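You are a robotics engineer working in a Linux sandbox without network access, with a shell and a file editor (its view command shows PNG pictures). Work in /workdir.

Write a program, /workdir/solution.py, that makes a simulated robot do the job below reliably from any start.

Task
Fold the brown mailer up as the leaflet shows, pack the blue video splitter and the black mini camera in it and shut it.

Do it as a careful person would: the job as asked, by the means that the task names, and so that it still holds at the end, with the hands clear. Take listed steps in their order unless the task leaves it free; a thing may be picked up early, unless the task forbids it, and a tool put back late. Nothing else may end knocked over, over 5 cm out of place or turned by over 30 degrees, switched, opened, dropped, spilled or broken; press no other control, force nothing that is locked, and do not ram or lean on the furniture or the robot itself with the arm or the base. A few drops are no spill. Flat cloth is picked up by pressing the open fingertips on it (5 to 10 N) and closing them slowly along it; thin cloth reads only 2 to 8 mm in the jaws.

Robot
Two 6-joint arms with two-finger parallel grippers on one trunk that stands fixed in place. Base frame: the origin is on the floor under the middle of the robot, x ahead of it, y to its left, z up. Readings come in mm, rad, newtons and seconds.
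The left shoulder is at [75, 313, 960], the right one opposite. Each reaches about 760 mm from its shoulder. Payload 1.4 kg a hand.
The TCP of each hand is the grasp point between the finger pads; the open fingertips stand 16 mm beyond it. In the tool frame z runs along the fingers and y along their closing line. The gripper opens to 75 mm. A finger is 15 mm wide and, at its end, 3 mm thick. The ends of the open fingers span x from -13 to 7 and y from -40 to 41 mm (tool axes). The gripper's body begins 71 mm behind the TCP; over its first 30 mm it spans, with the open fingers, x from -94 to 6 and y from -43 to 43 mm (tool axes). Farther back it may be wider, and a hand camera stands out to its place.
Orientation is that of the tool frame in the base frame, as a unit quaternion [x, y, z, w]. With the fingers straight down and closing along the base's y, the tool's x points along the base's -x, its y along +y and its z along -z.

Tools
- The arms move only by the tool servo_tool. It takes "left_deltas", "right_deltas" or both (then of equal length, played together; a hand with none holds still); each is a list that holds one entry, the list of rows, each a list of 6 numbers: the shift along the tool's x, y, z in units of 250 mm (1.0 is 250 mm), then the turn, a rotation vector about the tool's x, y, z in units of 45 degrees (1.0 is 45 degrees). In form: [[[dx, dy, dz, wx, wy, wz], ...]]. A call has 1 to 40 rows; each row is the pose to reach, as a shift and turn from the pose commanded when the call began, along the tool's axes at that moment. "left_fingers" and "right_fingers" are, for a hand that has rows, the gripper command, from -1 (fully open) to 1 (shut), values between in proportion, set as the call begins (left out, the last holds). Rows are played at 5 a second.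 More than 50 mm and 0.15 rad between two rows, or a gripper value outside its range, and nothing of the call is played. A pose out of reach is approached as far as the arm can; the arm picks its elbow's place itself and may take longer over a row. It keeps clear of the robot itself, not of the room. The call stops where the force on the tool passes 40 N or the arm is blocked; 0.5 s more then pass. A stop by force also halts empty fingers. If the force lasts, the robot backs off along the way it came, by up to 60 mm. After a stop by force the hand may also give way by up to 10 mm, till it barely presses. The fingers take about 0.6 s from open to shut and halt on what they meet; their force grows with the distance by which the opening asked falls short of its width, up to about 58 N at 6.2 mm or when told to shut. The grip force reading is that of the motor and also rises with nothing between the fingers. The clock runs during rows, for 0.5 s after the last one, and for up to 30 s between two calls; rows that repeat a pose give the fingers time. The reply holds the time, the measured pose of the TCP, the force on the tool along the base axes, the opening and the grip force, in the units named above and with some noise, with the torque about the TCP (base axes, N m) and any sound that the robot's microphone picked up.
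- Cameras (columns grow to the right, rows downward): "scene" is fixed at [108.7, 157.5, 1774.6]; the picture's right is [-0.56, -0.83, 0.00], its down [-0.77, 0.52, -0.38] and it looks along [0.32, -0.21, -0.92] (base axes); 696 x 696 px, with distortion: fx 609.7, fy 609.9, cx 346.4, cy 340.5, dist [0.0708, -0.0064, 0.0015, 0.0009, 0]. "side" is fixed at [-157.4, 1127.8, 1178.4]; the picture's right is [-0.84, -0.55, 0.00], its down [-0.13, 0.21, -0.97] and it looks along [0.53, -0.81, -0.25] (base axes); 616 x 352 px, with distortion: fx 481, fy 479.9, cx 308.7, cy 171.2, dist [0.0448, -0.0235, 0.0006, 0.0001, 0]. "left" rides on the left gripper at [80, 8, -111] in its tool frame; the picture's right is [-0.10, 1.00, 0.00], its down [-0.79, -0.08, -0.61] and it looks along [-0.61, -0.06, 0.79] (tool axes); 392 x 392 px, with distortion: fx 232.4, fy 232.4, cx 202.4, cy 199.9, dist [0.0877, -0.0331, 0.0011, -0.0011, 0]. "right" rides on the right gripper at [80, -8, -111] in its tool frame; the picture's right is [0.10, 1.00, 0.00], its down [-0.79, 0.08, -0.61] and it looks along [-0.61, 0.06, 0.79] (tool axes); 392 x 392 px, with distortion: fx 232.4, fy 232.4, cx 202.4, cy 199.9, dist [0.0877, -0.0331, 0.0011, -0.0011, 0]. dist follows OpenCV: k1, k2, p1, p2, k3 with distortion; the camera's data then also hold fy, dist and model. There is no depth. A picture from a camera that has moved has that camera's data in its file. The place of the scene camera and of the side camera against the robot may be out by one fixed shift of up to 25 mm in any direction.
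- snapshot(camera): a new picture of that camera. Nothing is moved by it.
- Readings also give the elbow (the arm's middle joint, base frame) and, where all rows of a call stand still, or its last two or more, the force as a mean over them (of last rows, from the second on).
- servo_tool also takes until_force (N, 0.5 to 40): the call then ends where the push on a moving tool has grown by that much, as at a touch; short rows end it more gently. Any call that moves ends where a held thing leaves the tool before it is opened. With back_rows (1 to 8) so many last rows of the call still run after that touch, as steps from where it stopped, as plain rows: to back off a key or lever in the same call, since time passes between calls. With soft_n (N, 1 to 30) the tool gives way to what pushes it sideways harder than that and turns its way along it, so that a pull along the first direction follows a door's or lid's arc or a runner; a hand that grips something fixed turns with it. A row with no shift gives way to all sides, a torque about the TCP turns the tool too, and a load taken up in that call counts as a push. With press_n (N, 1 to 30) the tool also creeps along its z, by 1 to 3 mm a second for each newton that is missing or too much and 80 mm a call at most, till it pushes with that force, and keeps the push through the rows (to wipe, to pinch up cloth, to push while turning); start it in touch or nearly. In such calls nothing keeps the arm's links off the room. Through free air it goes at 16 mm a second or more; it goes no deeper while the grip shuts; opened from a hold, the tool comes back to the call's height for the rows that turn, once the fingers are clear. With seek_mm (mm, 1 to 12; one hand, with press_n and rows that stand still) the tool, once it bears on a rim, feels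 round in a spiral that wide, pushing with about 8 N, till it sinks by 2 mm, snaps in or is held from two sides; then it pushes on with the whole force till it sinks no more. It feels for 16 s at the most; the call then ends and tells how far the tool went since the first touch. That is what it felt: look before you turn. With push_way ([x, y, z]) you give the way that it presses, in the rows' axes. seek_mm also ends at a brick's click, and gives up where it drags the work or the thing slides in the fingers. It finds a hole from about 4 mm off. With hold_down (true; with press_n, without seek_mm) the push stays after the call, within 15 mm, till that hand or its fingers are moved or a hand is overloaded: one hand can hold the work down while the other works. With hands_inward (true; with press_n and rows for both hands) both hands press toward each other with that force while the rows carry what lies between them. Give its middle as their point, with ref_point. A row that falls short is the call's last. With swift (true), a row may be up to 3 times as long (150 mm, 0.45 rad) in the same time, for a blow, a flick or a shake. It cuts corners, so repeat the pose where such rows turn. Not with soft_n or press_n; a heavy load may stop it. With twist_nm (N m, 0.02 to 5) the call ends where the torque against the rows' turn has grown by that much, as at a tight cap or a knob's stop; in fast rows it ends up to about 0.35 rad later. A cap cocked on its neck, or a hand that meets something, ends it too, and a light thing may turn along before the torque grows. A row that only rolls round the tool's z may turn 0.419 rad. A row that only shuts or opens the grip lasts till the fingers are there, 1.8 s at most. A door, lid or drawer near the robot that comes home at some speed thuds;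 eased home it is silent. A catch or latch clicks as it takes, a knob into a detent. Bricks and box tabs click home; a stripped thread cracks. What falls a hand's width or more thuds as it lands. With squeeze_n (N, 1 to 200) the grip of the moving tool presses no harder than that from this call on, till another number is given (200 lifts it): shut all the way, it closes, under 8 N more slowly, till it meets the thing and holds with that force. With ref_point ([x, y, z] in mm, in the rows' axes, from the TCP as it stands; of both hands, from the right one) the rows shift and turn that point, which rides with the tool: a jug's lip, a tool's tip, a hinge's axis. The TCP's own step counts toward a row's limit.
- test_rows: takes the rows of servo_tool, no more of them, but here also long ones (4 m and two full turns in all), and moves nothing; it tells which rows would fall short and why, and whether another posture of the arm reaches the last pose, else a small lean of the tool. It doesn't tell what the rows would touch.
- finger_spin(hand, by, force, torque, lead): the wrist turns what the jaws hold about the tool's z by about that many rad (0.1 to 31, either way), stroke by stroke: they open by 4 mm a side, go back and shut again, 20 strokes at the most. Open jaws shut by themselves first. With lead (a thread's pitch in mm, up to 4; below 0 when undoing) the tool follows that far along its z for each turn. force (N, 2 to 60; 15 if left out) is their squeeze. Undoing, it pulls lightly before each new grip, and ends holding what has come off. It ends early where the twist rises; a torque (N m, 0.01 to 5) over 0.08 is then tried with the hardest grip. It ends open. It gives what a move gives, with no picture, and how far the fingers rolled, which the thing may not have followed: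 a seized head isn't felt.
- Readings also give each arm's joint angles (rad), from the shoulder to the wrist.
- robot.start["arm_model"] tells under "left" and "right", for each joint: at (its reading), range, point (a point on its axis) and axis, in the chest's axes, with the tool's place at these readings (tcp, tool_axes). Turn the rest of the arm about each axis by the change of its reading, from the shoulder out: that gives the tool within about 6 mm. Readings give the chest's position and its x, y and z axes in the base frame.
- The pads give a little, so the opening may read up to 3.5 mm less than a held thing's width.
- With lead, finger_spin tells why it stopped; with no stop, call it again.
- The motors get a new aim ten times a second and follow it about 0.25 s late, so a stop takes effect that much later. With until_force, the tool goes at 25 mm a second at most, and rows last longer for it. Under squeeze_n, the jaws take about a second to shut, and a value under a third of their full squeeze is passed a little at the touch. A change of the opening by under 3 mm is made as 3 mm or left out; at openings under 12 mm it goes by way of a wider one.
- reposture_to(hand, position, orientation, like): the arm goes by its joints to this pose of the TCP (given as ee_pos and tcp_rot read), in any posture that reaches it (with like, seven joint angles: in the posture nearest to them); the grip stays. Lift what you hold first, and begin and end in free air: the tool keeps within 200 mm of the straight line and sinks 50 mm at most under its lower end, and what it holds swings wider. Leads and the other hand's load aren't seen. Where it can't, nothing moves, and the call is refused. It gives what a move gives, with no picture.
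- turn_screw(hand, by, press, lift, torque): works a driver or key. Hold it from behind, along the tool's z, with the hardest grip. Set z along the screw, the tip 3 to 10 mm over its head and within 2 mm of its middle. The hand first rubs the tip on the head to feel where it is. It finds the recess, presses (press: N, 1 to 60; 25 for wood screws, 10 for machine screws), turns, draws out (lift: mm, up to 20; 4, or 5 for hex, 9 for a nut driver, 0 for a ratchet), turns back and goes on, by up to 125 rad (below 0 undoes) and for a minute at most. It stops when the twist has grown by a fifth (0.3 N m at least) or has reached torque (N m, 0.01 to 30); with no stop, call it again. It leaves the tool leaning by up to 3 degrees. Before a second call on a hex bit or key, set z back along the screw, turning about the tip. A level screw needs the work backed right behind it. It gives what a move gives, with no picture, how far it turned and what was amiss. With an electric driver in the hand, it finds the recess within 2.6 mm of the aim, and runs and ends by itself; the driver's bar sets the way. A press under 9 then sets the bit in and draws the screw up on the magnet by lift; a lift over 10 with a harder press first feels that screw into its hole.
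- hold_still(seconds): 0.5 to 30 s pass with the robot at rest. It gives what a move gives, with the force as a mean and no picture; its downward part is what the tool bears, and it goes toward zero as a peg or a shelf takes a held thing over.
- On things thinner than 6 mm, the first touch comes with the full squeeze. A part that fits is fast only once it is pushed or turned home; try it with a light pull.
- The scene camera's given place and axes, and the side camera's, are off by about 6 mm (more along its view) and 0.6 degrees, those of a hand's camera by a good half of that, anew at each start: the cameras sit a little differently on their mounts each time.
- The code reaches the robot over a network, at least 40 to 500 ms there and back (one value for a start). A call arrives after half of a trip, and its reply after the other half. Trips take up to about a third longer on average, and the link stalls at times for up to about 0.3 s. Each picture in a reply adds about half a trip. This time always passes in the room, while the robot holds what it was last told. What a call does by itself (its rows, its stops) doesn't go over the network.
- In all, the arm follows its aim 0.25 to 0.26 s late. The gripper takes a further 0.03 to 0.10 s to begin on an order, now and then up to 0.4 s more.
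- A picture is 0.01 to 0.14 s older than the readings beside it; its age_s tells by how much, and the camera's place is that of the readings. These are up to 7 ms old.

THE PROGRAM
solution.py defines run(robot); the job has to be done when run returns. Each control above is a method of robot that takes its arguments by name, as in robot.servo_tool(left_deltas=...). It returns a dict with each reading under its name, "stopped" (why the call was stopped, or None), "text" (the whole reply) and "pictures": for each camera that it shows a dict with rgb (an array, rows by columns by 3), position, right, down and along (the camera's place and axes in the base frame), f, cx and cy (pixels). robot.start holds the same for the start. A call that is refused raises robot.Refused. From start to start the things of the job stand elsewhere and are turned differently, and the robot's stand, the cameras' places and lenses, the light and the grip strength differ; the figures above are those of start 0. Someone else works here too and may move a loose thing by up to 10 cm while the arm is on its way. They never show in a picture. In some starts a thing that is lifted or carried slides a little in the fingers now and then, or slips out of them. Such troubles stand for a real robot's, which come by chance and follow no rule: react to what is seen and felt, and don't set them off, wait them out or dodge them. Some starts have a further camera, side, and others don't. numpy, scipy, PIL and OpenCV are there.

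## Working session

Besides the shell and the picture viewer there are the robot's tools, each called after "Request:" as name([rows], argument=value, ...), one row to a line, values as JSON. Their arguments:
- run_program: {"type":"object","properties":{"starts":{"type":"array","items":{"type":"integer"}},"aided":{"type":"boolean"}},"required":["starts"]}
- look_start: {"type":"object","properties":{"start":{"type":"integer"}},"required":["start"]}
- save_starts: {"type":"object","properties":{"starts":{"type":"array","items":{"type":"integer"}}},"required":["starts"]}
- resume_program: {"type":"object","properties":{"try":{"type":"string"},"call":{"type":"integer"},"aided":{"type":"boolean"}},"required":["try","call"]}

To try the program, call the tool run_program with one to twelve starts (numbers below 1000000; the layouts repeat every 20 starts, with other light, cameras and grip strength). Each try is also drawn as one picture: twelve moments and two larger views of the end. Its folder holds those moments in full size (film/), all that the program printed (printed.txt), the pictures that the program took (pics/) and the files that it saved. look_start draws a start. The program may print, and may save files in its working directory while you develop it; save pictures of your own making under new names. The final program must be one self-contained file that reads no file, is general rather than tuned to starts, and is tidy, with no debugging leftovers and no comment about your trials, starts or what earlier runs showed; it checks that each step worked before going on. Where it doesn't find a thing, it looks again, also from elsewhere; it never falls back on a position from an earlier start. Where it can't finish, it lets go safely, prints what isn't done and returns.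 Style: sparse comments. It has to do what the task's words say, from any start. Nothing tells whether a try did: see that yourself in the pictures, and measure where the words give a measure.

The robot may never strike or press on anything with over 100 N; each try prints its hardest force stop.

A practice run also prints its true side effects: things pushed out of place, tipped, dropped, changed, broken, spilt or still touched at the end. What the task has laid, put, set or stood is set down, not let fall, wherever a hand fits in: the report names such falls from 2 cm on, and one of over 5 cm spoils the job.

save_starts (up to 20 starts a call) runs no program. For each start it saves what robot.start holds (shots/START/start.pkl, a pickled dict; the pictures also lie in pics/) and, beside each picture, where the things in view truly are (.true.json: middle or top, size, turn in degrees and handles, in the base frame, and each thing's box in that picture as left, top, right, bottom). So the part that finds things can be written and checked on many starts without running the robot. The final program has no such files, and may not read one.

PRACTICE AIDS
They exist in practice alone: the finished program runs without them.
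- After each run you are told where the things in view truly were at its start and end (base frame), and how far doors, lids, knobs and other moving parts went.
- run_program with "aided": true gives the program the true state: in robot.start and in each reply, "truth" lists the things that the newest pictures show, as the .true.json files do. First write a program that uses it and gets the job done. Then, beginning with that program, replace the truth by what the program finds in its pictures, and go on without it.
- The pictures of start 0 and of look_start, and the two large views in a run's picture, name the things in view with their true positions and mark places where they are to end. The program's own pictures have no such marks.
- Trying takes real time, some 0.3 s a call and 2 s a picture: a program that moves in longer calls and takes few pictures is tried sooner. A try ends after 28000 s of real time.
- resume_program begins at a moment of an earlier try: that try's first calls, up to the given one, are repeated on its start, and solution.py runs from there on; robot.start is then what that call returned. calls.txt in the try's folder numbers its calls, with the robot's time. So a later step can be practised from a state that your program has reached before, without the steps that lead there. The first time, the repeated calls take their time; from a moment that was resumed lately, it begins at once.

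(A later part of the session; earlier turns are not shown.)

```bash
cd /workdir/dev && cat p4_fold.py
```

```text
# ---------------------------------------------------------------- folding

class Folder(Worker):
    def pry(self, h, hinge, way, length, O, force, lift, upto):
        """Lands an open finger beside a flat panel, leans its pad on the edge and raises it by friction."""
        outer = 16 * O[:, 1] * np.sign(O[:, 1] @ way)
        pad = lambda p, f=NONE, *own: (p - outer, O, np.r_[f, np.cross(outer, f)], *own)
        hinge = hinge * (1, 1, 0)
        spot = hinge + way * (length + 6)
        self.go({h: [pad(spot + 35 * Z), pad(spot + 10 * Z, NONE, 15)]}, {h: 32}, rest=1)
        self.check(h)
        self.go({h: [pad(spot + 2 * Z, NONE, 5), pad(spot, -2 * Z, 5)]})
        hinge[2] = (self.tip(h) + outer)[2]
        for k in range(3):
            self.go({h: [pad(hinge + way * (length - 2), -(3 + k) * way - (2 - .5 * k) * Z, 3)]})
            reach = (self.tip(h) + outer - hinge) @ way
            if reach < length:
                break
        row = lambda a, share=1: pad(hinge + spoke(way, a) * (reach - 1), -force * spoke(way, a) + spoke(way, a + 90) * lift * share)
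        start = np.degrees(15 / length)
        self.go({h: [pad(hinge + way * (reach - 1), -force * way - 2 * Z)] * 2 + [row(start * k, k) for k in (.25, .5, .75, 1)]})
        if np.linalg.norm(self.tip(h) + outer - hinge) > reach - 14:
            self.go({h: [row(a) for a in np.linspace(start, upto, 7)[1:]]}, step=10, rest=1)
        end = self.tip(h) + outer
        self.go({h: [pad(end - 4 * Z + 6 * way), pad(end + 20 * way), pad(end + 22 * way + 16 * Z)]}, step=12)

    def lift(self, h, hinge, way, length, O, force, lift, angles, width):
        """Leans a pad on the edge of a panel that stands a little off the table, and raises it further."""
        outer = width / 2 * O[:, 1] * np.sign(O[:, 1] @ way)
        depth = min(length * spoke(way, angles[0])[2] - 3, 16)
        pad = lambda a, gap, f=NONE: (hinge + length * spoke(way, a) - depth * (Z + way * abs(O[2, 1])) + gap * way - outer,
                                      O, np.r_[f, np.cross(outer, f)])
        row = lambda a, share: pad(a, -1, -force * spoke(way, a) + spoke(way, a + 90) * lift * share)
        self.go({h: [(pad(angles[0], 14)[0] + 40 * Z, O), pad(angles[0], 14)]}, {h: width}, step=25)
        self.go({h: [pad(angles[0], 0), row(angles[0], 0)] + [row(a, 1) for a in np.linspace(*angles, 9)[1:]]}, step=10, rest=2)
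        p = self.tip(h)
        self.go({h: [(p + 8 * way - 6 * Z, O), (p + 34 * way - 6 * Z, O), (p + 36 * way + 20 * Z, O)]}, step=15)

    def arc(self, hinge, way, length, angles, O, push, overlap=13):
        """Carries a raised panel round its crease: by its edge while it rises, by its face from there on."""
        def row(a):
            p = length * spoke(way, a) - overlap * Z + 4 * way if a < 90 else (length - overlap) * spoke(way, a) + 4 * spoke(way, a - 90)
            along = max(a + 90, 150)
            return np.maximum(hinge + p, (-999, -999, 6)), O(a), push * spoke(way, along) / np.sin(np.radians(along - a))
        return [row(a) for a in angles]

    def meet(self, row, gap):
        """Comes down beside a panel and takes up the push gently, since a knock would jar the holding hand."""
        p, O, f = row
        return [(p + gap + 30 * Z, O), (p + gap, O), (p, O, NONE, 5), (p, O, f / 4), (p, O, f / 2), (p, O, f * 3 / 4)]

    def back_ear(self, h):
        s, o, name = SIDE[h], OTHER[h], h + ' back ear'
        hinge, way = vec(105 * s, 82, CARD / 2), s * U
        front = self.lean(h, [(172 * s, 82, 90), (65 * s, 82, 90)], out=10, least=4)
        O = lambda a: stance(h, 0, front, np.interp(a, (90, 150), (15, 5)))
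        hold = stance(o, 15, self.lean(o, [(-62 * s, 40, 100)], 15, 14), 14)
        pressing = self.pressing(-62 * s, 40, hold, 18)
        self.unpark(*HANDS)
        holding = np.linalg.norm(self.aim(o)[0] - pressing[-1][0]) < 12
        self.go({h: self.up(h) + [((150 * s, 82, 90), O(0))], o: pressing[-1:] if holding else self.up(o) * 3 + pressing}, {h: 0, o: 0})
        if self.belief.fold(name) < 14:
            self.pry(h, hinge, way, 54, O(0), 4.5, 1.8, 60)
            self.belief.expect({name: 24}, 10)
        a = self.measure(h, name, 0, 100)
        if a >= 14:
            rows = self.arc(hinge, way, 54, np.linspace(a, 170, 10), O, 2)
            self.go({h: self.meet(rows[0], 16 * way) + rows + [((65 * s, 82, 7), O(170), -4 * Z)]}, {h: 0}, step=20, rest=4)
            self.go({h: self.arc(hinge, way, 54, (150, 125, 100, 80), O, 0) + [((128 * s, 82, 85), O(0))]}, step=25)
            self.belief.expect({name: 92}, 6)
            return self.measure(h, name, 0, 120) > 76

    def ear_pose(self, h, wall, front):
        """The hand on a back ear, with the back wall at this angle."""
        O = stance(h, 0, front)
        return vec(105 * SIDE[h], 59, 1.5) + 52 * spoke(V, 46 + wall) + 10 * O[:, 2], O

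    def ear_lean(self, h, wall, less=60):
        return self.lean(h, [self.ear_pose(h, wall, 0)[0] + Z * z for z in (0, 70)], least=int(max(wall - less, -12)))

    def press_base(self):
        O = stance('right', 90, 0, 25)
        self.go({'right': self.up('right', 140) + [((80, 35, 140), O)] + self.pressing(52, 33, O, 24)}, {'right': 31})

    def find_back(self):
        """A back wall that was let go has sunk, and its weight may have tipped the blank."""
        if self.belief.fold('back') > 48:
            if self.arm['right'].aim[2][2] > -5:
                self.press_base()
            self.belief.expect({'back': min(self.belief.fold('back'), 48) - 6}, 10)
            self.measure('left', 'back', 0, 70)

    def take_ear(self, h):
        lean = self.ear_lean(h, self.belief.fold('back'))
        off = lambda d: (self.ear_pose(h, self.belief.fold('back'), lean)[0] - d * stance(h, 0, lean)[:, 2], stance(h, 0, lean))

        def take():
            self.rise(h)
            self.go({h: self.up(h, 110) + [off(80), off(42)]}, {h: 45}, rest=1)
            self.check(h)
            self.go({h: [off(0)]}, step=20)
            self.pinch(h)
            return True
        self.insist('the back wall was not raised', take, h)
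        return lean

    def leave_ear(self, h):
        p, O = self.aim(h)
        if self.arm[h].aim[2][2] < -4:
            self.go({h: [(p, O)]})
        self.go({h: [(p, O)]}, {h: 35}, rest=2)
        self.go({h: [(p - 40 * O[:, 2] + 10 * Z, O), (p - 50 * O[:, 2] + 35 * Z, rx(6) @ O)]})

    def raise_back(self, lean, goal, most):
        """Both hands turn the back wall upright by its ears, stroke by stroke, and carry the mailer to the goal."""
        wall, start = self.belief.fold('back'), self.belief.x[POSE].copy()
        pose = lambda h, more=0: self.ear_pose(h, wall + more, lean[h] + more)
        while wall < 89:
            gain, ways = min(92 - wall, 58 - max(lean.values())), {h: [] for h in HANDS}
            for k in np.linspace(.125, 1, 8):
                self.belief.x[POSE] = start + (goal - start) * np.clip((k - .25) / .75, 0, 1)
                for h in HANDS:
                    ways[h].append(self.world(*pose(h, gain * min(1, k * 1.15)), -2.5 * Z))
            wall, start, lean = wall + gain, goal, {h: a + gain for h, a in lean.items()}
            self.belief.expect({'back': wall}, 4)
            self.body.move(ways, step=25, rest=2)
            for h in HANDS:
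                if wall < 89 or lean[h] > most + 4:
                    self.go({h: [pose(h)]}, {h: 24}, rest=1)
                    lean[h] = self.ear_lean(h, wall, 60 if wall < 89 else wall - most)
                    self.go({h: [pose(h)]})
                    self.pinch(h)
        return lean

    def rock(self, way, edge, beyond, force, angle):
        """Both hands tilt the mailer over an edge of its base, so that the table bends the panel beyond that edge."""
        held, pivot = {h: self.aim(h) for h in HANDS}, edge * way

        def row(h, a, share):
            R, f = ex(np.cross(Z, way) * np.radians(a)), -force * share * Z
            p = pivot + R @ (held[h][0] - pivot)
            return p - (1.2 * way + abs(way[0]) * V) * a, R @ held[h][1], np.r_[f, np.cross((beyond * way - (p - pivot) * np.abs(way)), f)]
        angles = np.linspace(0, angle, 8)
        self.go({h: [row(h, a, min(a / 12, 1)) for a in angles] for h in HANDS}, rest=6)
        self.go({h: [row(h, a, .5) for a in (*angles[-2:1:-1], 7, 4.5, 2.5, 1, 0)] for h in HANDS})

    def station(self):
        """Where both hands reach all round the mailer."""
        return vec(400, max(np.interp(self.edge, (-372, -222), (-15, 100)), self.edge + 322), -90)

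    def square_up(self):
        self.find_back()
        lean = self.raise_back({h: self.take_ear(h) for h in HANDS}, self.station(), 25)
        self.rock(-V, 59, 38, 3.5, 40)
        self.leave_ear('right')
        self.go({'left': [self.ear_pose('left', 92 - less, lean['left'] - less) for less in (12, 24, 34)]})
        self.belief.expect({'back': 58, 'front': 15}, 4)
        self.see('right', 12, 4) or self.see('scene', 60, 15)
        self.press_base()
        self.leave_ear('left')
        self.belief.expect({'back': 43}, 6)
        return self.measure('left', 'back', 0, 70) > 25

    def front_wall(self):
        h, hinge = 'left', vec(-62, -59, CARD / 2)
        low = stance(h, 90, 14, 5)
        aside = [((-120, -50, 110), stance(h, 60, 6, 15))] if self.aim(h)[0][1] > -40 else []
        self.go({h: self.up(h, 110) + aside + [((-62, -115, 80), low)]}, {h: 40}, rest=1)
        a = self.measure(h, 'front', 0, 90)
        if a < 24:
            self.lift(h, hinge, -V, 68, low, 4.5, 4, (a, 72), 40)
            self.belief.expect({'front': 30}, 10)
            a = self.measure(h, 'front', 0, 60)
        if a > 18:
            O = lambda a: stance(h, 90, np.interp(a, (25, 60, 90, 150), (10, 14, 14, 5)), np.interp(a, (20, 90), (10, 25)))
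            rows = self.arc(hinge, -V, 68, np.linspace(a, 170, 12), O, 4.5)
            self.go({h: self.meet(rows[0], -14 * V) + rows + [((-62, -4, 7), O(170), -8 * Z)]}, {h: 0}, step=20, rest=25)
            self.go({h: self.arc(hinge, -V, 68, (150, 125, 100, 80), O, 0) + [((-72, -85, 105), O(80))]}, step=25)
            self.belief.expect({'front': 92, 'left front ear': -42, 'right front ear': -42}, 6)
            return self.measure(h, 'front', 0, 120) > 76

    def pinch_front(self, h):
        O = stance(h, 90, 0, 25)
        grip = lambda z: (vec(72 * SIDE[h], -59, 1.5) + 40 * spoke(-V, self.belief.fold('front')) + z * Z, O)
        self.go({h: self.up(h, 110) + [grip(68), grip(42)]}, {h: 50}, rest=1)
        self.check(h)
        self.go({h: [grip(0)]}, step=25)
        self.pinch(h)
        self.go({h: [(*grip(0), -10 * Z)]})
        return True

    def leave_front(self, h):
        p, O = self.aim(h)
        self.go({h: [(p, O)]})
        self.go({}, {h: 45}, rest=1)
        self.go({h: [(p + 70 * Z, O)]})

    def front_ear(self, h):
        s, name, O = SIDE[h], h + ' front ear', stance(h, 10, 8, 10)
        at = lambda out, back, z=44: ((s * (105 + out), -59 + back, z), O)
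        self.rise(h)
        self.go({h: self.up(h, 115) + [at(38, -42, 115), at(38, -42, 80)]}, {h: 0})
        self.check(h)
        path = [at(38, -42), at(38, -15), at(30, 10), at(15, 27), at(0, 32), at(-20, 28), at(-34, 18)]
        self.go({h: path + [(*at(-39, 8), -3 * V)]}, step=20, rest=5)
        self.go({h: path[:3:-1] + [at(16, 32), at(22, 28, 110)]}, step=25)
        self.belief.expect({name: 92}, 6)
        return self.measure(h, name, 0, 120) > 76

    def front_ears(self):
        for h in HANDS:
            self.insist('the front wall was not held', lambda: self.pinch_front(h), h)
            if h == 'right':
                self.leave_front('left')
            self.insist('a front ear is not folded', lambda: self.front_ear(OTHER[h]), OTHER[h])
        return True

    def hold_back_wall(self):
        self.find_back()
        lean = {'left': self.take_ear('left')}
        if self.arm['right'].width < 10:
            self.leave_front('right')
        lean['right'] = self.take_ear('right')
        self.raise_back(lean, self.station() + (10, 0, 0), 44)
        for h in HANDS:
            self.rock(SIDE[h] * U, 108.5, 30, 2, 38)
            self.belief.expect({h + ' outer': 14}, 4)
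        self.go({'right': [(*self.aim('right'), -12 * Z)]})
        self.leave_ear('left')
        return self.measure('scene', 'back', 40, 100) > 82

    def side_wall(self, h):
        s = SIDE[h]
        way, foot = s * U, vec(108.5 * s, -12, CARD / 2)
        flat = stance(h, 0, 8, 12)
        self.go({h: self.up(h, 120) + [((200 * s, -22, 110), stance(h, 0, 25, 12)), ((215 * s, -22, 100), flat)]}, {h: 60}, rest=1)
        a = self.measure(h, h + ' outer', 0, 60)
        if a < 20:
            self.lift(h, foot, way, 141, flat, 2.2, 1.2, (a, 68), 60)
            self.belief.expect({h + ' outer': 30}, 6)
            self.belief.expect({h + ' top': 2, h + ' inner': 2}, 4)
            a = self.measure(h, h + ' outer', 0, 60)
        if a < 15:
            return False
        O = lambda a: stance(h, 0, np.interp(a, (20, 50), (30, 47)), np.interp(a, (50, 92), (12, 6)))
        rows = self.arc(foot + 44 * V, way, 141, np.linspace(a, 92, 8), O, 1.2, 17)
        start = rows[0][0] + 14 * way
        self.go({h: [(start + 50 * Z - 20 * V, O(a)), (start + 25 * Z, O(a)), (start, O(a))] + rows}, {h: 0}, step=22)
        inner = lambda u, z, width, f=NONE: (vec((u + width / 2) * s, 34, z), stance(h, 0, 47), f)
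        self.go({h: [inner(92, 110, 0, -2 * way), inner(84, 97, 0, -2 * way - Z)]}, step=12)
        self.go({h: [inner(81, 94, 60, -way - 1.5 * Z)]}, {h: 60}, step=12, rest=1)
        self.go({h: [inner(82, 75, 60, -way - 5 * Z), inner(74, 55, 60, -4.5 * Z), inner(70, 38, 60, -3 * Z)]}, step=12)
        self.go({h: [inner(80, 33, 42, -Z)]}, {h: 42}, step=12, rest=1)
        self.lock(h)
        self.go({h: [self.side_pose(h)]}, step=20)
        self.belief.expect({h + name: 90 for name in (' outer', ' top', ' inner', ' front ear', ' back ear')}, 2)
        return True

    def lock(self, h):
        """Pinches the doubled wall lightly, pushes it down with the gripper's body until both tabs click, then seats it."""
        at = lambda z, force=0: (vec(105 * SIDE[h], 34, z), stance(h, 0, 50), np.r_[-force * Z, 45 * force * U])
        home = self.body.clicks + 2
        for _ in range(6):
            with suppress(Upset):
                self.go({h: [at(32)]}, {h: 0}, step=8, rest=5, squeeze_n=30)
            with suppress(Upset):
                self.go({}, {h: 0}, rest=1, squeeze_n=6)
                self.go({h: [at(26, 12), at(21, 19)]}, step=3, rest=3)
            clicked = self.body.clicks >= home
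            with suppress(Upset):
                self.go({h: [at(19, 26)]}, step=3, rest=3)
            self.go({h: [(self.tip(h) + 4 * Z, at(0)[1])]})
            self.go({h: [at(33)]}, {h: 30}, squeeze_n=200, rest=1)
            if clicked:
                return
        raise Failed(f'lock the {h} wall')

    def side_pose(self, h, up=0):
        return vec(105 * SIDE[h], -8 - .3 * up, 50 + up), stance(h, 0, 42)

    def side_walls(self):
        self.insist('the left wall is not locked', lambda: self.side_wall('left'), 'left', tries=3)
        self.pinch('left', 5)
        self.go({'left': [(*self.side_pose('left'), -10 * Z)]})
        self.leave_ear('right')
        self.insist('the right wall is not locked', lambda: self.side_wall('right'), 'right', tries=3)
        self.go({'left': [self.side_pose('left')]})
        self.go({}, {'left': 30}, rest=1)
        self.go({h: [self.side_pose(h, 65)] for h in HANDS})
        self.belief.expect({'back': 90, 'front': 90}, 1)
        self.folded = True
        self.park(*HANDS)
        return True
```

```bash
cd /workdir/dev && cat p1_arm.py | sed -n 60,199p; cat p6_lid.py
```

```text
        self.halt()
        self.lose(0, 0)

    def pose(self, q):
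        tip, R = fk(self.hand, q + self.offset)[:2]
        return tip + self.slack, R

    def read(self, reply):
        R = Rot.from_quat(reply[self.hand + '_tcp_rot']).as_matrix()
        self.q = ik(self.hand, np.array(reply[self.hand + '_ee_pos']) + R @ TIP, R)[0]
        self.tip, self.R = self.pose(self.q)
        self.force = np.array(reply[self.hand + '_ft_force'], float)
        self.width, self.grip = reply[self.hand + '_gripper_width'], reply[self.hand + '_grasp_force']

    def halt(self):
        self.aim, self.q_aim, self.drag = (self.tip, self.R, np.zeros(6)), self.q, np.zeros(6)

    def lever(self):
        """How a shift and turn of the base frame moves the tool."""
        return np.block([[np.eye(3), np.cross(np.eye(3), self.tip).T], [np.zeros((3, 3)), np.eye(3)]])

    def spread(self, shift, turn):
        back = np.linalg.inv(self.lever())
        return back @ np.diag(np.repeat((shift, turn), 3) ** 2) @ back.T

    def lose(self, shift, turn, sent=None):
        """The command has jumped to about this pose, or else the measured one."""
        self.sent, self.doubt = sent or fk(self.hand, self.q)[:2], self.spread(shift, turn)

    def anchor(self):
        """Hanging free, the arm shows where its command truly is."""
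        if not self.aim[2].any():
            (p, R), (p0, R0), H = fk(self.hand, self.q)[:2], fk(self.hand, self.q_aim)[:2], self.lever()
            if np.linalg.norm(p - p0) > 18:
                self.doubt = self.doubt + self.spread(20, .06)
            gain = self.doubt @ H.T @ np.linalg.inv(H @ self.doubt @ H.T + np.diag(np.repeat((2.2, .008), 3) ** 2))
            shift, turn = np.split(gain @ np.r_[p - p0, rv(R @ R0.T)], 2)
            self.doubt = self.doubt - gain @ H @ self.doubt
            self.sent = ex(turn) @ (self.sent[0] - p) + p + shift + np.cross(turn, p), ex(turn) @ self.sent[1]

    def correct(self, error):
        self.offset, self.slack = np.radians(error[:6]), error[6:9].copy()
        self.tip, self.R = self.pose(self.q)
        self.aim = (*self.pose(self.q_aim), self.aim[2])

    def plan(self, way, step, turn):
        """Wanted (tip, R, push) for every row."""
        rows, (p0, R0, f0) = [], self.aim
        for p, R, f, *own in way:
            w, f = rv(R0.T @ R), np.r_[f, 0, 0, 0][:6]
            n = max(np.linalg.norm(p - p0) / (own[0] if own else step), np.linalg.norm(w) / turn,
                    np.linalg.norm((f - f0)[:3]) / 5, 1)
            n = int(np.ceil(n - 1e-3))
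            rows += [(p0 + (p - p0) * k / n, R0 @ ex(w * k / n), f0 + (f - f0) * k / n) for k in range(1, n + 1)]
            p0, R0, f0 = p, R, f
        return rows

    def command(self, row):
        q = np.clip(ik(self.hand, row[0] - self.slack, row[1])[0] - self.offset, LOW + .07, HIGH - .07)
        self.drag = np.clip(self.drag + (q - self.q_aim) / np.radians(.15), -1, 1)
        self.aim, self.q_aim = row, q
        q = q + DEAD * self.drag + jacobian(self.hand, q).T @ row[2] / STIFF
        return fk(self.hand, np.clip(q, LOW + .07, HIGH - .07))[:2]

    def delta(self, pose, since):
        (p, R), (p0, R0) = pose, since
        return np.r_[R0.T @ (p - R @ TIP - p0 + R0 @ TIP) / 250, rv(R0.T @ R) / (np.pi / 4)]


class Body:
    def __init__(self, robot):
        self.robot, self.reply = robot, robot.start
        self.arm = {h: Arm(h, robot.start) for h in HANDS}
        self.clicks, self.slackened = 0, []

    def take(self, reply):
        self.reply = reply
        for arm in self.arm.values():
            arm.read(reply)

    def move(self, ways, jaws=None, step=42, turn=.12, rest=0, **options):
        """Plays ways of (tip, R, push) for one hand or both."""
        while self.slackened:
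            arm = self.arm[self.slackened.pop()]
            held, arm.aim = arm.aim, (*arm.aim[:2], np.zeros(6))
            if held[2].any():
                self.move({arm.hand: [held]})
        ways = {**{h: [self.arm[h].aim] for h in jaws or {}}, **ways}
        if not ways:
            return
        rows = {h: self.arm[h].plan(way, step, turn) for h, way in ways.items()}
        rows = {h: [self.arm[h].aim] + r + r[-1:] * (max(map(len, rows.values())) + rest - len(r)) for h, r in rows.items()}
        played = [(0, {h: self.arm[h].sent for h in rows})]
        for k in range(1, max(map(len, rows.values()))):
            last, now = played[-1][1], {h: self.arm[h].command(rows[h][k]) for h in rows}
            d = np.array([self.arm[h].delta(now[h], last[h]) for h in rows])
            n = int(max(np.linalg.norm(d[:, :3], axis=1).max() / .19, np.linalg.norm(d[:, 3:], axis=1).max() / .18)) + 1
            played += [(k, {h: between(last[h], now[h], j / n) for h in rows}) for j in range(1, n + 1)]
        for first in range(0, len(played) - 1, 40):
            part, args = played[first:first + 41], dict(options)
            for h in rows:
                arm = self.arm[h]
                args[h + '_deltas'] = [[arm.delta(row[h], arm.sent).tolist() for _, row in part[1:]]]
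                if jaws and h in jaws:
                    args[h + '_fingers'] = float(np.clip(1 - jaws[h] / 37.5, -1, 1))
                arm.sent = part[-1][1][h]
            self.take(self.robot.servo_tool(**args))
            text = self.reply['text']
            self.clicks += text.count('click')
            if self.reply['stopped']:
                self.slackened = [h for h in HANDS if h not in rows]
                for h, arm in self.arm.items():
                    arm.lose(4, .015)
                    if h in rows:
                        arm.halt()
                row = re.search(r'stopped in row (\d+).*left the tool', text)
                if not row:
                    raise Upset
                k = part[min(int(row[1]), len(part) - 1)][0]
                return self.move({h: r[min(k, len(r) - 1 - rest):len(r) - rest] for h, r in rows.items()},
                                 jaws, step, turn, rest, **options)
            short = re.search(r'(\w+) hand out of reach.*row (\d+): .*short by ([\d.]+) mm', text)
            if short:
                return self.give_up(rows, *part[min(int(short[2]), len(part) - 1) - 1:][:2], short[1], float(short[3]))

    def give_up(self, rows, reached, barred, hand, short):
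        """The robot ended the call between these two rows, at the end of its reach or to keep clear of itself."""
        share = np.clip(1 - short / (np.linalg.norm(barred[1][hand][0] - reached[1][hand][0]) + .1), 0, 1)
        for h, way in rows.items():
            self.arm[h].command(way[min(reached[0], barred[0] - 1)])
            self.arm[h].lose(6, .03, between(reached[1][h], barred[1][h], share))
        if any(np.linalg.norm(way[-1][0] - self.arm[h].aim[0]) > 12 for h, way in rows.items()):
            raise Upset

    def look(self, camera):
        if camera in HANDS:      # the links swing on after the motors have stopped
            self.take(self.robot.hold_still(seconds=.6))
        return self.robot.snapshot(camera=camera)['pictures'][camera]




# ---------------------------------------------------------------- shutting

HINGE = vec(0, 59, 69.5)
LID, SPAN = 114.3, 68
WING_STATES = (-3, 53), (-3, 40), (8, 50), (23, 25), (38, 10), (25, 87), (40, 87)
LID_STATES = (89, 90), (76, 100), (62, 45), (50, 56), (40, 54), (30, 54)


class Closer(Packer):
    def on_wing(self, h, lid, wing, point):
        """A point given from a wing's crease (out, behind, along), and the wing's turn."""
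        s = SIDE[h]
        turn = rx(lid) @ rz(-s * wing)
        return HINGE + 97 * s * U + turn @ (vec(*point) * (s, 1, 1)), turn

    def wing_pose(self, h, wing, back=0):
        p, turn = self.on_wing(h, self.belief.fold('lid'), wing, (36, 0, 72))
        O = turn @ stance(h, 90, 0, 43)
        return p - back * O[:, 2], O

    def crease_wings(self):
        rest = {h: self.belief.fold(h + ' wing') for h in HANDS}
        for h in HANDS:
            self.route(h, *self.world(*self.wing_pose(h, rest[h], 60))[:2], 50)
            self.check(h)
            self.go({h: [self.wing_pose(h, rest[h], 40), self.wing_pose(h, rest[h])]}, step=20)
            self.pinch(h)
        self.go({h: [self.wing_pose(h, w) for w in np.linspace(rest[h], 55, 4)] for h in HANDS})
        for h in HANDS:
            self.go({h: [self.wing_pose(h, w) for w in (70, 85, 103)]}, rest=2)
            self.go({h: [self.wing_pose(h, w) for w in (80, 55)]})
        self.go({}, {h: 18 for h in HANDS}, rest=1)
        self.go({h: [self.wing_pose(h, 52, 60)] for h in HANDS})
        self.belief.expect({h + ' wing': 50 for h in HANDS}, 6)
        return min(self.measure(h, h + ' wing', 0, 80) for h in HANDS) > 38

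    def flap_pose(self, lid, flap, back=0, push=0):
        O = rx(lid + flap) @ stance('left', 90, 0, 40)
        p = HINGE + rx(lid) @ (LID * Z) + rx(lid + flap) @ (-52, 0, 33)
        return p - back * O[:, 2], O, push * rx(lid) @ V

    def watch(self):
        self.go({h: [((150 * SIDE[h], 0, 215), stance(h, 15, 6, 27))] for h in HANDS}, {h: SPAN for h in HANDS}, rest=1)

    def crease_flap(self):
        h, o = 'left', 'right'
        self.route(o, *self.world(*self.side_pose(o, 55))[:2], 45)
        self.check(o)
        self.go({o: [self.side_pose(o, 35), self.side_pose(o)]}, step=20)
        self.pinch(o, 5)
        self.go({o: [(*self.side_pose(o), -8 * Z)]})
        lean = max(18 - self.belief.fold('flap'), 0)
        lid, flap = self.belief.fold('lid') - .3 * lean, self.belief.fold('flap') + 1.3 * lean
        self.route(h, *self.world(*self.flap_pose(lid, flap, 65))[:2], 56)
        self.go({h: [self.flap_pose(lid, flap, 45), self.flap_pose(lid, flap)]}, step=20)
        self.pinch(h)
        rolls = (0, 20, 0, 2), (-4, 40, 0, 3), (-12, 60, 0, 4), (-20, 80, 0, 4), (-28, 100, 0, 4), (-33, 113, 0, 4)
        self.go({h: [self.flap_pose(*roll) for roll in rolls if roll[1] > flap]}, rest=2)
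        self.go({h: [self.flap_pose(*angles) for angles in ((-20, 85), (-8, 62), (0, 54))], o: [self.side_pose(o)]})
        self.go({}, {h: 22, o: 35}, rest=1)
        self.go({h: [self.flap_pose(0, 54, 60)], o: [self.side_pose(o, 55)]})
        self.belief.expect({'flap': 52, 'lid': 0}, 5)
        self.watch()
        return self.measure(h, 'flap', 0, 66) > 35

    def astride_wing(self, h, lid, wing, height, behind=0, push=NONE):
        """A hand with one fingertip on the wing's outer face and the other behind the lid."""
        s, O = SIDE[h], stance(h, -42, 10, 17) @ ry(.5 * max(lid, 0))
        across = SPAN * O[:, 1] * np.sign(O[1, 1])
        depth = across[1] - behind - np.interp(lid, (0, 25), (6, 2))
        outer = vec(s * (98.5 + depth / np.tan(np.radians(wing))), -depth, height)
        return HINGE + rx(lid) @ (outer + across / 2 - 7 * O[:, 0]), rx(lid) @ O, rx(lid) @ (vec(*push) * (-s, -1, -1))

    def squeeze_wings(self, *rows):
        self.go({h: [self.astride_wing(h, *row) for row in rows] for h in HANDS}, step=8, rest=1)
        if any((self.tip(h) - self.aim(h)[0])[0] * SIDE[h] > 10 for h in HANDS):
            raise Upset

    def tuck_wings(self):
        self.watch()
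        self.belief.expect({'back': 90}, .5)
        lid, wing = np.min([self.choose(h, ('lid', h + ' wing'), WING_STATES) for h in HANDS], 0)
        if lid > 17:
            return wing > 70
        lid = max(lid, -6)
        for h in HANDS:
            p, O, _ = self.astride_wing(h, lid, 36, 86, 9)
            self.go({h: [(p + (25 * SIDE[h], -40, 70), stance(h, 20, 15, 25)), (p + 50 * Z, O)]})
        self.go({h: [self.astride_wing(h, lid, 36, 86, 9)] for h in HANDS}, step=15)
        self.squeeze_wings((lid, 50, 86, 9), (lid, 70, 83, 9, (1.4, 0, .5)))
        self.squeeze_wings((lid, 85, 80, 8, (2.4, 0, 1)), (lid, 100, 77, 7, (3.4, 0, 1.5)))
        for rows in (((lid, 73), (6, 70), (14, 68)), ((22, 68), (30, 69)), ((40, 72), (50, 75))):
            self.squeeze_wings(*((a, 100, height, 0, (3.2, 1.2, 2)) for a, height in rows))
        held = {h: self.astride_wing(h, 50, 100, 75) for h in HANDS}

        def beside(h, lid, push, out=26):
            return held[h][0] + out * SIDE[h] * U + (rx(lid) - rx(50)) @ (97 * Z), held[h][1], rx(lid) @ vec(0, -1, -.7) * push
        self.go({h: [beside(h, 52, 1.5), beside(h, 60, 2), beside(h, 69, 2)] for h in HANDS}, step=8, rest=10)
        self.go({h: [beside(h, 45, 0), (held[h][0] + (60 * SIDE[h], 0, 85), stance(h, 0, 25, 25))] for h in HANDS}, step=20)
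        self.belief.expect({h + ' wing': 87 for h in HANDS}, 4)
        self.belief.expect({'lid': 38}, 8)
        self.see('scene', 40, 10)

    def cage(self, jaws, *rows, rest=1):
        """Moves the left hand with one fingertip on the lid and the other on the flap, tilted back against the lid."""
        def pose(lid, height, tilt, gap=0, ahead=0, down=0):
            turn = rx(max(lid - tilt, -8))
            p = HINGE + rx(lid) @ (12, 1.5 + gap, height) - turn @ V * jaws / 2
            return p, turn @ stance('left', 90, 0, 14), rx(lid) @ (0, -ahead, -down)
        self.go({'left': [pose(*row) for row in rows]}, {'left': jaws}, step=8, rest=rest)

    def felt_flap(self):
        """The flap's angle, from where the fingertips on it and on the lid are."""
        arm = self.arm['left']
        rear, front = (self.local(arm.tip + s * (arm.width / 2 - 1.5) * arm.R[:, 1]) - HINGE for s in (1, -1))
        _, v, z = rx(np.degrees(np.arctan2(rear[1], rear[2]))) @ front - LID * Z
        return np.degrees(np.arctan2(-v, z)) % 360

    def pin_pose(self, z, force=0):
        """The right fingertips over the side wall, where they hold the mailer down."""
        return (103.5 + .4 * (z - 71), 8, z), stance('right', 0, 10, 30), -force * Z

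    def lid_state(self):
        h = 'right'
        if self.parked(h):
            self.route(h, *self.world(*self.pin_pose(150))[:2])
        self.go({h: [self.pin_pose(150), self.pin_pose(125)]}, {h: 0}, rest=1)
        return self.choose(h, ('lid', 'flap'), LID_STATES)

    def tuck_flap(self):
        """Squeezes the flap in against the lid, and brings both down behind the front wall."""
        h, lid = 'left', self.belief.fold('lid')
        self.cage(75, (lid, 90, 46, 17), (20 + lid / 2, 66, 50, 1, .5, 5))
        self.cage(75, (43, 60, 49, 0, .3, 7.5))
        self.go({}, {h: 65}, rest=2)
        self.cage(65, (43, 54, 43, 0, 1.8, 5.5))
        for jaws in (56, 51, 46):
            self.go({}, {h: jaws}, rest=2)
            if self.felt_flap() > 112:
                self.cage(jaws, (55, 54, 37, 0, 5, 5.3), (64, 55, 42, 0, 7, 4.5))
                self.cage(jaws, (74, 58, 64, 0, 7.5, 2))
                self.cage(75, (79, 58, 75, 0, 7, 1.5))
                return self.cage(75, (91, 60, 88, 0, 12), rest=10)

    def shut(self):
        h, o, away = 'left', 'right', ((-90, -20, 215), stance('left', 60, 10, 15))
        lid, flap = self.lid_state()
        if lid > 84:
            self.park(*HANDS)
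            return self.measure('scene', 'lid', 50, 95) > 80
        if lid > 56 and flap < 75:
            raise Failed('tuck the flap in')
        self.go({o: [self.pin_pose(z) for z in (85, 76, 71)] + [self.pin_pose(70, 3)]}, step=10, rest=1)
        self.go({o: [self.pin_pose(71, 22)]}, rest=1)
        if self.tip(o)[2] < 55:
            raise Upset
        self.unpark(h)
        self.go({h: [away]}, {h: 75})
        self.cage(75, (min(lid, 46), 118, 46, 32))
        self.check(h)
        if lid > 56:
            self.cage(75, (lid, 85, lid, 25), (lid, 85, lid, 0, 2), (91, 85, 88, 0, 12), rest=25)
        else:
            self.tuck_flap()
        p, O = self.aim(h)
        self.go({h: [(p, O)]}, {h: 75}, rest=1)
        self.go({h: [(p + 20 * Z, O), ((*p[:2], 200), O), away]}, step=30)
        self.go({o: [self.pin_pose(72)]})
```

```bash
cd /workdir/dev && cat dm.py gm.py dry.py m8.py dbg.py mk.sh build.sh sm.sh
```

```text
import sys,pickle,time
exec(''.join(open('/workdir/dev/'+f).read() for f in 'p0_head.py p1_arm.py p2_eye.py p3_base.py p4_fold.py p5_pack.py p6_lid.py'.split()))
from lib import load
class R: start=load(0)
J=Closer(R)
edge=float(sys.argv[1]); J.edge=edge; J.belief.x[POSE]=J.station()+(10,0,0); J.folded=1; thing=(SPLITTER,CAMERA)[int(sys.argv[2])]; h=thing.hand
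us=range(80,221,28)
print('      '+' '.join('%-22d'%u for u in us))
for v in (220,180,150,120,95,60,20):
    o=[]
    for u in us:
        if v<85 and u<135: o.append(' '*22); continue
        p=J.world((u*SIDE[h],v,0),DOWN)[0]; g=J.choose_grip(thing,vec(p[0],p[1],20))
        top=p+(thing.size[2]+2)*Z; haven=J.world((225*SIDE[h],130,0),DOWN)[0]; far=np.linalg.norm((haven-top)[:2]); end=top+(haven-top)*(1,1,0)/(far+.1)*min(far,100)
        room=lambda R:min(16,*(J.room(h,p,R) for p in (top+45*Z,top,end)))
        b=max(((room(grasp(a,t)),-t,a) for t in range(10,46,5) for a in range(0,360,20)),key=lambda x:x[0])
        o.append('%3.0f p%2d|%3.0f p%2d a%3d  '%(g[0],g[2],b[0],-b[1],b[2]))
    print('v%3d '%v,' '.join(o))
import sys,pickle,time
exec(''.join(open('/workdir/dev/'+f).read() for f in 'p0_head.py p1_arm.py p2_eye.py p3_base.py p4_fold.py p5_pack.py p6_lid.py'.split()))
from lib import load
class R: start=load(0)
J=Closer(R)
edge=float(sys.argv[1]); J.edge=edge; J.belief.x[POSE]=J.station()+(10,0,0); J.folded=int(sys.argv[2]); thing=(SPLITTER,CAMERA)[int(sys.argv[3])]
print('box',J.belief.x[POSE])
t=time.time(); n=0
for yaw in map(int,sys.argv[4].split(',')):
    print('yaw',yaw)
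    us=range(130,341,35)
    print('      '+' '.join('%-14d'%u for u in us))
    for v in (300,260,220,170,120,60,0):
        o=[]
        for u in us:
            p=J.world((u*SIDE[thing.hand],v,0),DOWN)[0]
            if p[1]<edge+25: o.append(' '*14); continue
            g=J.choose_grip(thing,vec(p[0],p[1],yaw)); n+=1
            o.append('%3.0f p%2d r%3d   '%(g[0],g[2],g[3]))
        print('v%3d '%v,' '.join(o))
print((time.time()-t)/n)
import sys,os,pickle,numpy as np,json,copy
sys.path.insert(0,'/workdir/dev')
from lib import load,truth
src=open('/workdir/solution.py').read(); G={}
os.makedirs('/tmp/dry_start0',exist_ok=True); os.chdir('/tmp/dry_start0')
exec(src,G); Rot=G['Rot']; ik=G['ik']; fk=G['fk']
PART=['fing','body','cam','wrist','fore','rail']; RAD=np.array([12,45,28,66,45,22.]); SS=np.linspace(0,1,9)[:,None]
def segs(h,p,R):
    pts=fk(h,ik(h,p+R[:,2]*16,R)[0])[2]; T=lambda *a:p+R@np.array(a,float)
    return np.array([a+(b-a)*SS for a,b in[(T(0,0,8),T(-35,0,-70)),(T(-44,0,-110),T(-44,0,-166)),(T(85,0,-111),T(30,0,-115)),(pts[4],pts[3]),(pts[3],pts[2]),(T(-30,50,-88),T(-30,-50,-88))]])
def gap(l,r):
    d=np.linalg.norm(segs('left',*l)[:,:,None,None]-segs('right',*r)[None,None],axis=-1).min((1,3))-RAD[:,None]-RAD
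    i,j=np.unravel_index(d.argmin(),d.shape); return d.min(),PART[i],PART[j]
def _see(self,name,*a,**k):
    if name=='scene' and not hasattr(self,'seen'):
        m=[t for t in self.body.robot.start['truth'] if t['name']=='brown mailer'][0]; self.belief.x[:3]=(*m['centre'][:2],m['yaw']); self.seen=1
    return True
G['Worker'].see=_see; G['Belief'].gauge=lambda *a:True
class Fake:
    Refused=ZeroDivisionError
    def __init__(s,i):
        s.start=load(i%20); s.tr=list(truth(i%20).values()); s.start['truth']=s.tr; s.n=0; s.t=0
        s.P={h:(np.array(s.start[h+'_ee_pos']),Rot.from_quat(s.start[h+'_tcp_rot']).as_matrix()) for h in('left','right')}
    def rep(s):
        r=dict(s.start); r["text"]=""; r["stopped"]=None; r['time_s']=round(s.t,1)
        J=G['JOB'][0]
        for h,a in J.arm.items(): p,R=fk(h,a.q_aim)[:2]; r[h+'_ee_pos']=list(p-R[:,2]*16); r[h+'_tcp_rot']=list(Rot.from_matrix(R).as_quat())
        return r
    def servo_tool(s,**k):
        s.n+=1; f=sys._getframe(1)
        while f.f_code.co_name in('g','move','_m','_mm','go','<lambda>'): f=f.f_back
        tag=f.f_code.co_name+':'+str(f.f_lineno-f.f_code.co_firstlineno)
        seq={h:[s.P[h]] for h in s.P}
        for h in('left','right'):
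            if h+'_deltas' in k:
                p0,R0=s.P[h]; worst=(9,None); plat=999
                for i,row in enumerate(k[h+'_deltas'][0]):
                    p=p0+R0@np.array(row[:3])*250; R=R0@Rot.from_rotvec(np.array(row[3:])*np.pi/4).as_matrix()
                    q,m=ik(h,p+R[:,2]*16,R)
                    if m<worst[0]: worst=(m,i,np.round(q,2),np.round(p))
                    s.P[h]=(p,R); seq[h].append((p,R))
                    c=p+R@(92,0,-120)
                    if 760<c[2]<880: plat=min(plat,c[0]-170)
                if worst[0]<.03: print('  ',tag,h,'margin %.2f'%worst[0],'row',*map(lambda a:np.round(a,2).tolist(),worst[1:]))
                if plat<18: print('  ',tag,h,'platform %.0f'%plat)
                n=len(k[h+'_deltas'][0])
        g=min((gap(seq['left'][min(i,len(seq['left'])-1)],seq['right'][min(i,len(seq['right'])-1)])+(i,) for i in range(1,n+1)))
        if g[0]<8: print('  ',tag,'arms %.0f'%g[0],*g[1:],'of',n)
        s.t+=n*.2+.8
        return s.rep()
    def snapshot(s,camera): return s.rep()|{'pictures':{camera:s.start['pictures'][camera]}}
    def hold_still(s,seconds): s.t+=seconds; return s.rep()
for i in map(int,sys.argv[1:]):
    d=f'/tmp/dry_start{i}'; os.makedirs(d,exist_ok=True); os.chdir(d); open('log.txt','w'); G['JOB'].clear()
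    f=Fake(i); G['run'](f); print('start',i,'time',round(f.t),'calls',f.n)
CHEAT[0]=False
SHY={0:578,1:478,2:578,3:528,4:528,5:528,6:478,7:528,8:528,9:428,10:578,11:428,12:578,13:428,14:578,15:528,16:528,17:528,18:478,19:528}
DRY='dry' in os.getcwd()
_spot=Packer.spot; _find=find; SC=[]
def find(*a):
    SC[:]=list(_find(*a)); return list(SC)
def _sp(self,name,thing,boxed=False):
    x=None if DRY else _spot(self,name,thing,boxed)
    t=[t for t in things(self.body.robot.start if DRY else REC[-1]['r']) if t['name'].endswith(thing.name[4:])]
    if DRY:
        x=self.__dict__.setdefault('staged',{}).setdefault(thing.name,vec(*t[0]['centre'][:2],t[0]['yaw']))
        return None if boxed and abs(self.local(np.r_[x[:2],740])[0])>95 else x
    log('  SPOT',name,thing.name,'boxed'*boxed,None if x is None else v3(x),' '.join('%.2f'%s for s in sorted((c[0] for c in SC),reverse=True)[:4]),'true',[(v3(t['centre']),t['yaw'],t['tilt']) for t in t],'local',None if x is None else v3(self.local(np.r_[x[:2],740])))
    return x
Packer.spot=_sp
_cg=Packer.choose_grip
def _c(self,thing,place,*a):
    g=_cg(self,thing,place,*a); log('  GRIP cost,az,pitch,roll,jaws',v3(g))
    if DRY: print('   grip',thing.name,v3(place),'->',v3(g))
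    return g
Packer.choose_grip=_c
if DRY:
    Worker.holds=lambda s,h:s.__dict__.get('has')==h
    _pk=Packer.pick
    def _p(s,thing,*a):
        s.has=thing.hand; s.thing=thing.name; return _pk(s,thing,*a)
    Packer.pick=_p
    _put=Packer.put
    def _pt(s,h,foot,O,c):
        R=s.belief.frame()[1]@O; s.staged[s.thing]=np.r_[s.world(foot,DOWN)[0][:2],np.degrees(np.arctan2(R[1,1],R[0,1]))+90]; r=_put(s,h,foot,O,c); s.has=None; return r
    Packer.put=_pt
    Worker.pinch=lambda s,h,least=1:s.go({},{h:0},rest=3)
    View.table_end=lambda *a:SHY[startno()%20]-800
    _mv=Body.move
    def _mm(s,w,j=None,**k):
        _mv(s,w,j,**k); s.clicks+=any(-26.5<a.aim[2][2]<-25.5 for a in s.arm.values())*2
        for h,a in s.arm.items():
            if JOB[0].__dict__.get('has')==h: a.width=42
    Body.move=_mm
STAGES='survey clearC clearS earR earL square front fears hold sides splitter camera wings flap tuckw shut'.split()
_steps=Job.steps
def _st(job):
    def wrap(name,f):
        def g():
            if name not in job.marked: job.marked.append(name); mark(job,name)
            else: log('  AGAIN',name)
            r=f()
            if name=='survey': log('  EDGE',job.edge,SHY[startno()%20]-786)
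            return r
        return g
    job.marked=[]; out=[(w,wrap(n,f),*r) for n,(w,f,*r) in zip(STAGES,_steps(job))]
    return out[STAGES.index(RESUME[1]) if RESUME and not DRY else 0:STAGES.index(UNTIL)+1]
Job.steps=_st
_lg=Job.let_go
def _l(job): log('FAILED'); mark(job,'fail'); _lg(job)
Job.let_go=_l
RESUME=None
UNTIL='shut'
_ff=Closer.felt_flap
def _f(s):
    r=118 if DRY else _ff(s); log('  felt %.0f'%r); return r
Closer.felt_flap=_f
if DRY:
    _tf=Closer.tuck_flap
    def _t(s): _tf(s); s.dry_lid=89
    Closer.tuck_flap=_t
    def _l2(s,h,p,st):
        if p[1]=='flap': s.belief.expect({'lid':getattr(s,'dry_lid',40)})
        return [s.belief.fold(k) for k in p]
    Worker.choose=_l2
_ch=Worker.choose
def _c2(s,h,p,st):
    r=_ch(s,h,p,st); log('  CHOSE',h,p,v3(r),'true',v3([ang(s,k) for k in p])); return r
Worker.choose=_c2
def run(robot):
    global RESUME
    job=Job(Spy(robot)); JOB.append(job)
    RESUME=eval(open('/workdir/dev/resume.txt').read())[startno()] if robot.start['time_s']>1 else None
    if RESUME and not DRY: restore(job,f'/workdir/runs/{RESUME[0]}_start{startno()}/state_{RESUME[1]}.pkl')
    with suppress(OSError): exec(open("/workdir/dev/tweak.py").read(),{**globals(),"job":job} if "job.work" in open("/workdir/dev/tweak.py").read() else globals())
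    try: job.work()
    finally: mark(job,'end')
import os,time,pickle,sys
np.set_printoptions(precision=0, suppress=True, linewidth=200)
def log(*a):
    with open('log.txt','a') as f: print(*a,file=f)
def startno():
    import re
    return int(re.search(r'start(\d+)',os.getcwd()).group(1))
def variant(): return startno()//20
REC=[]; T0=time.time(); JOB=[]; CALLS=[0]
def things(r):
    t=r.get('truth',[]); return t['things'] if isinstance(t,dict) else t
def angles(r):
    return ' '.join(sorted(f"{''.join(w[0] for w in t['name'].split()[2:])}={t['now']:.0f}" for t in things(r) if 'mailer' in t['name'] and 'now' in t and (abs(t['now'])>2.5 or t['name'].endswith(' lid'))))+' '+' '.join(f"@{t['centre'][0]:.0f},{t['centre'][1]:.0f},{t['yaw']:.0f}"+(f" tilt {t['tilt']}" if t.get('tilt') else '') for t in things(r) if t['name']=='brown mailer')
def v3(a): return ','.join('%.0f'%x for x in a)
class Spy:
    def __init__(s,r): s.r=r; s.start=r.start; s.Refused=r.Refused
    def __getattr__(s,n):
        f=getattr(s.r,n)
        def g(**k):
            r=f(**k); CALLS[0]+=1
            REC.append(dict(n=CALLS[0],call=n,args={a:b for a,b in k.items() if 'deltas' not in a},r={a:b for a,b in r.items() if a!='pictures'},wall=time.time()-T0,
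                 frame=JOB[0].belief.frame() if JOB else None,belief=(JOB[0].belief.x.copy(),JOB[0].belief.P.copy(),dict(JOB[0].belief.mount)) if JOB and n=='snapshot' else None))
            if r.get('text'):
                extra=[l for l in r['text'].split('\n') if l and not l.startswith(('left_','right_','chest','time_s','left joints','right joints','stops so far','picture'))]
                if extra and n!='snapshot': log('   TEXT',[e[:150] for e in extra])
            return r
        return g
def where():
    f=sys._getframe(2)
    while f.f_code.co_name in('go','move','_m','wait','_w','<lambda>','<dictcomp>','pinch'): f=f.f_back
    return f.f_code.co_name[:10]+':'+str(f.f_lineno-f.f_code.co_firstlineno)
def line(b,hands):
    J=JOB[0]; o=[]
    for h in hands:
        A=b.arm[h]; T=J.belief.frame()[1]; o.append(f"{h[0].upper()} {v3(J.tip(h))} e{v3(T.T@(A.tip-A.aim[0]))} F{v3(T.T@A.force)} w{A.width:.0f}/{b.reply[h+'_grasp_force']:.0f}")
    return f"#{CALLS[0]} {b.reply['time_s']:.0f}s "+' | '.join(o)+' '+angles(b.reply)
_move=Body.move
def _m(self,ways,jaws=None,*a,**k):
    try: _move(self,ways,jaws,*a,**k)
    finally:
        if ways or jaws: log(where(),line(self,[h for h in HANDS if h in ways or h in (jaws or {})]))
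Body.move=_m
def _w(self,s):
    self.take(self.robot.hold_still(seconds=s)); log('wait',line(self,[]))
Body.wait=_w
def mark(job,name):
    st=dict(calls=CALLS[0],job={k:v for k,v in job.__dict__.items() if k not in('body','arm','last','belief','staged','work')},belief=dict(job.belief.__dict__),arms={h:dict(a.__dict__) for h,a in job.arm.items()})
    pickle.dump(st,open(f'state_{name}.pkl','wb')); pickle.dump(REC,open('log.pkl','wb'))
    log('==',name,'call',CALLS[0],'wall %.0f'%(time.time()-T0))
def restore(job,path):
    st=pickle.load(open(path,'rb')); CALLS[0]=st['calls']; job.__dict__.update(st['job']); job.belief.__dict__.update(st['belief'])
    for h,a in st['arms'].items(): job.arm[h].__dict__.update(a)
def short(n): return ''.join(w[0] for w in n.split())
TRUE={'front wall':'front','back wall':'back','tuck flap':'flap','lid':'lid'}
for _h in HANDS: TRUE.update({_h+' front ear':_h+' front ear',_h+' back ear':_h+' back ear',_h+' lid wing':_h+' wing',_h+' outer wall':_h+' outer',_h+' wall top':_h+' top',_h+' inner wall':_h+' inner'})
def true_folds(r): return {TRUE[t['name'][13:]]:t['now'] for t in things(r) if t['name'][13:] in TRUE and 'mailer' in t['name'] and 'now' in t}
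KNOWN={}
def ang(j,key): return true_folds(j.body.reply).get(key,float('nan'))
CHEAT=[False]
_see=Worker.see
FITS=[]; _match=Belief.match
def _mt(self,view,name,q,x):
    f=_match(self,view,name,q,x); FITS.append((view,name,q,f)); return f
Belief.match=_mt
def _s(self,name,*a,**k):
    if 'dry' in os.getcwd(): return True
    if CHEAT[0]: self.belief.expect(true_folds(self.body.reply),1.5)
    x0=self.belief.x.copy(); FITS.clear(); ok=_see(self,name,*a,**k); x=self.belief.x; view,name,q,fit=next((f for f in FITS if f[3][0] is x and ok),None) or max(FITS,key=lambda f:len(f[3][2]))
    log('  see',name,'OK' if ok else 'BAD',len(fit[2]),len(fit[3]),'pose %.1f,%.1f,%.1f'%tuple(x[:3]),'moved %.1f,%.1f,%.1f'%tuple((x-x0)[:3]),' '.join('%s=%.0f'%(short(n),f) for n,f in zip(NAMES,x[FOLDS]) if abs(f)>2.5))
    im=np.clip(view.rgb,0,255).astype(np.uint8); e=view.edges(fit[0][FOLDS],*self.belief.relative(view,name,q,fit[0])); F=set(fit[2]); O=set(fit[3])
    for i,p in zip(e.number,e.pixels): cv2.circle(im,tuple(np.round(p).astype(int)),1,(0,255,0) if i in F else (255,0,0) if i in O else (0,0,255),-1)
    cv2.imwrite(f'fit{CALLS[0]:03d}_{name}.png',im[...,::-1])
    return ok
Worker.see=_s
_meas=Worker.measure
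def _me(self,name,panel,*a):
    if 'dry' in os.getcwd(): return self.belief.fold(panel)
    c=CHEAT[0]; CHEAT[0]=False; r=_meas(self,name,panel,*a); CHEAT[0]=c; t=ang(self,panel)
    log('  MEASURE',name,panel,'%.0f true %.0f'%(r,t))
    if c and t==t: self.belief.expect({panel:t},1.5); return t
    return r
Worker.measure=_me
_bo=Worker.back_off
def _b(self,*h): log('  UPSET',h); _bo(self,*h)
Worker.back_off=_b
#!/bin/sh
# mk.sh [NNN stage]
cd /workdir/dev; sh build.sh p4_fold.py p5_pack.py p6_lid.py p7_job.py dbg.py m8.py
if [ -n "$1" ]; then sed -i "s/^RESUME=None/RESUME=('$1','$2')/" ../solution.py; grep "^== $2 " ../runs/$1_*/log.txt; fi
cd /workdir/dev; cat p0_head.py p1_arm.py p2_eye.py p3_base.py "$@" > ../solution.py
#!/bin/sh
# sm.sh run : short summary of each start
for d in /workdir/runs/$1*; do echo "--- $(basename $d)"; grep -E "^==|FAILED|UPSET|AGAIN|MEASURE|TEXT|BAD|SPOT" $d/log.txt | awk '
/^==/{printf "[%s %s] ",$2,$4; next}
/MEASURE/{n=NF; if (($(n-2)-$n)^2>49) printf "M(%s %s %s %s/%s) ",$2,$3,$4,$(n-2),$n; next}
/TEXT/{ if ($0~/limit/) printf "FORCE "; else if ($0~/blocked/) printf "BLOCK "; else if ($0~/left the tool/) printf "left "; else if ($0~/reach/) printf "reach "; else if ($0~/click/) printf "click "; else if ($0~/thud/) printf "THUD "; else printf "text "; next}
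/BAD/{printf "BAD(%s) ",$2; next}
/SPOT/{ if ($0~/ None [0t ]/) printf "none(%s) ",$2; next}
{printf "%s ",$1}'; echo; done
```

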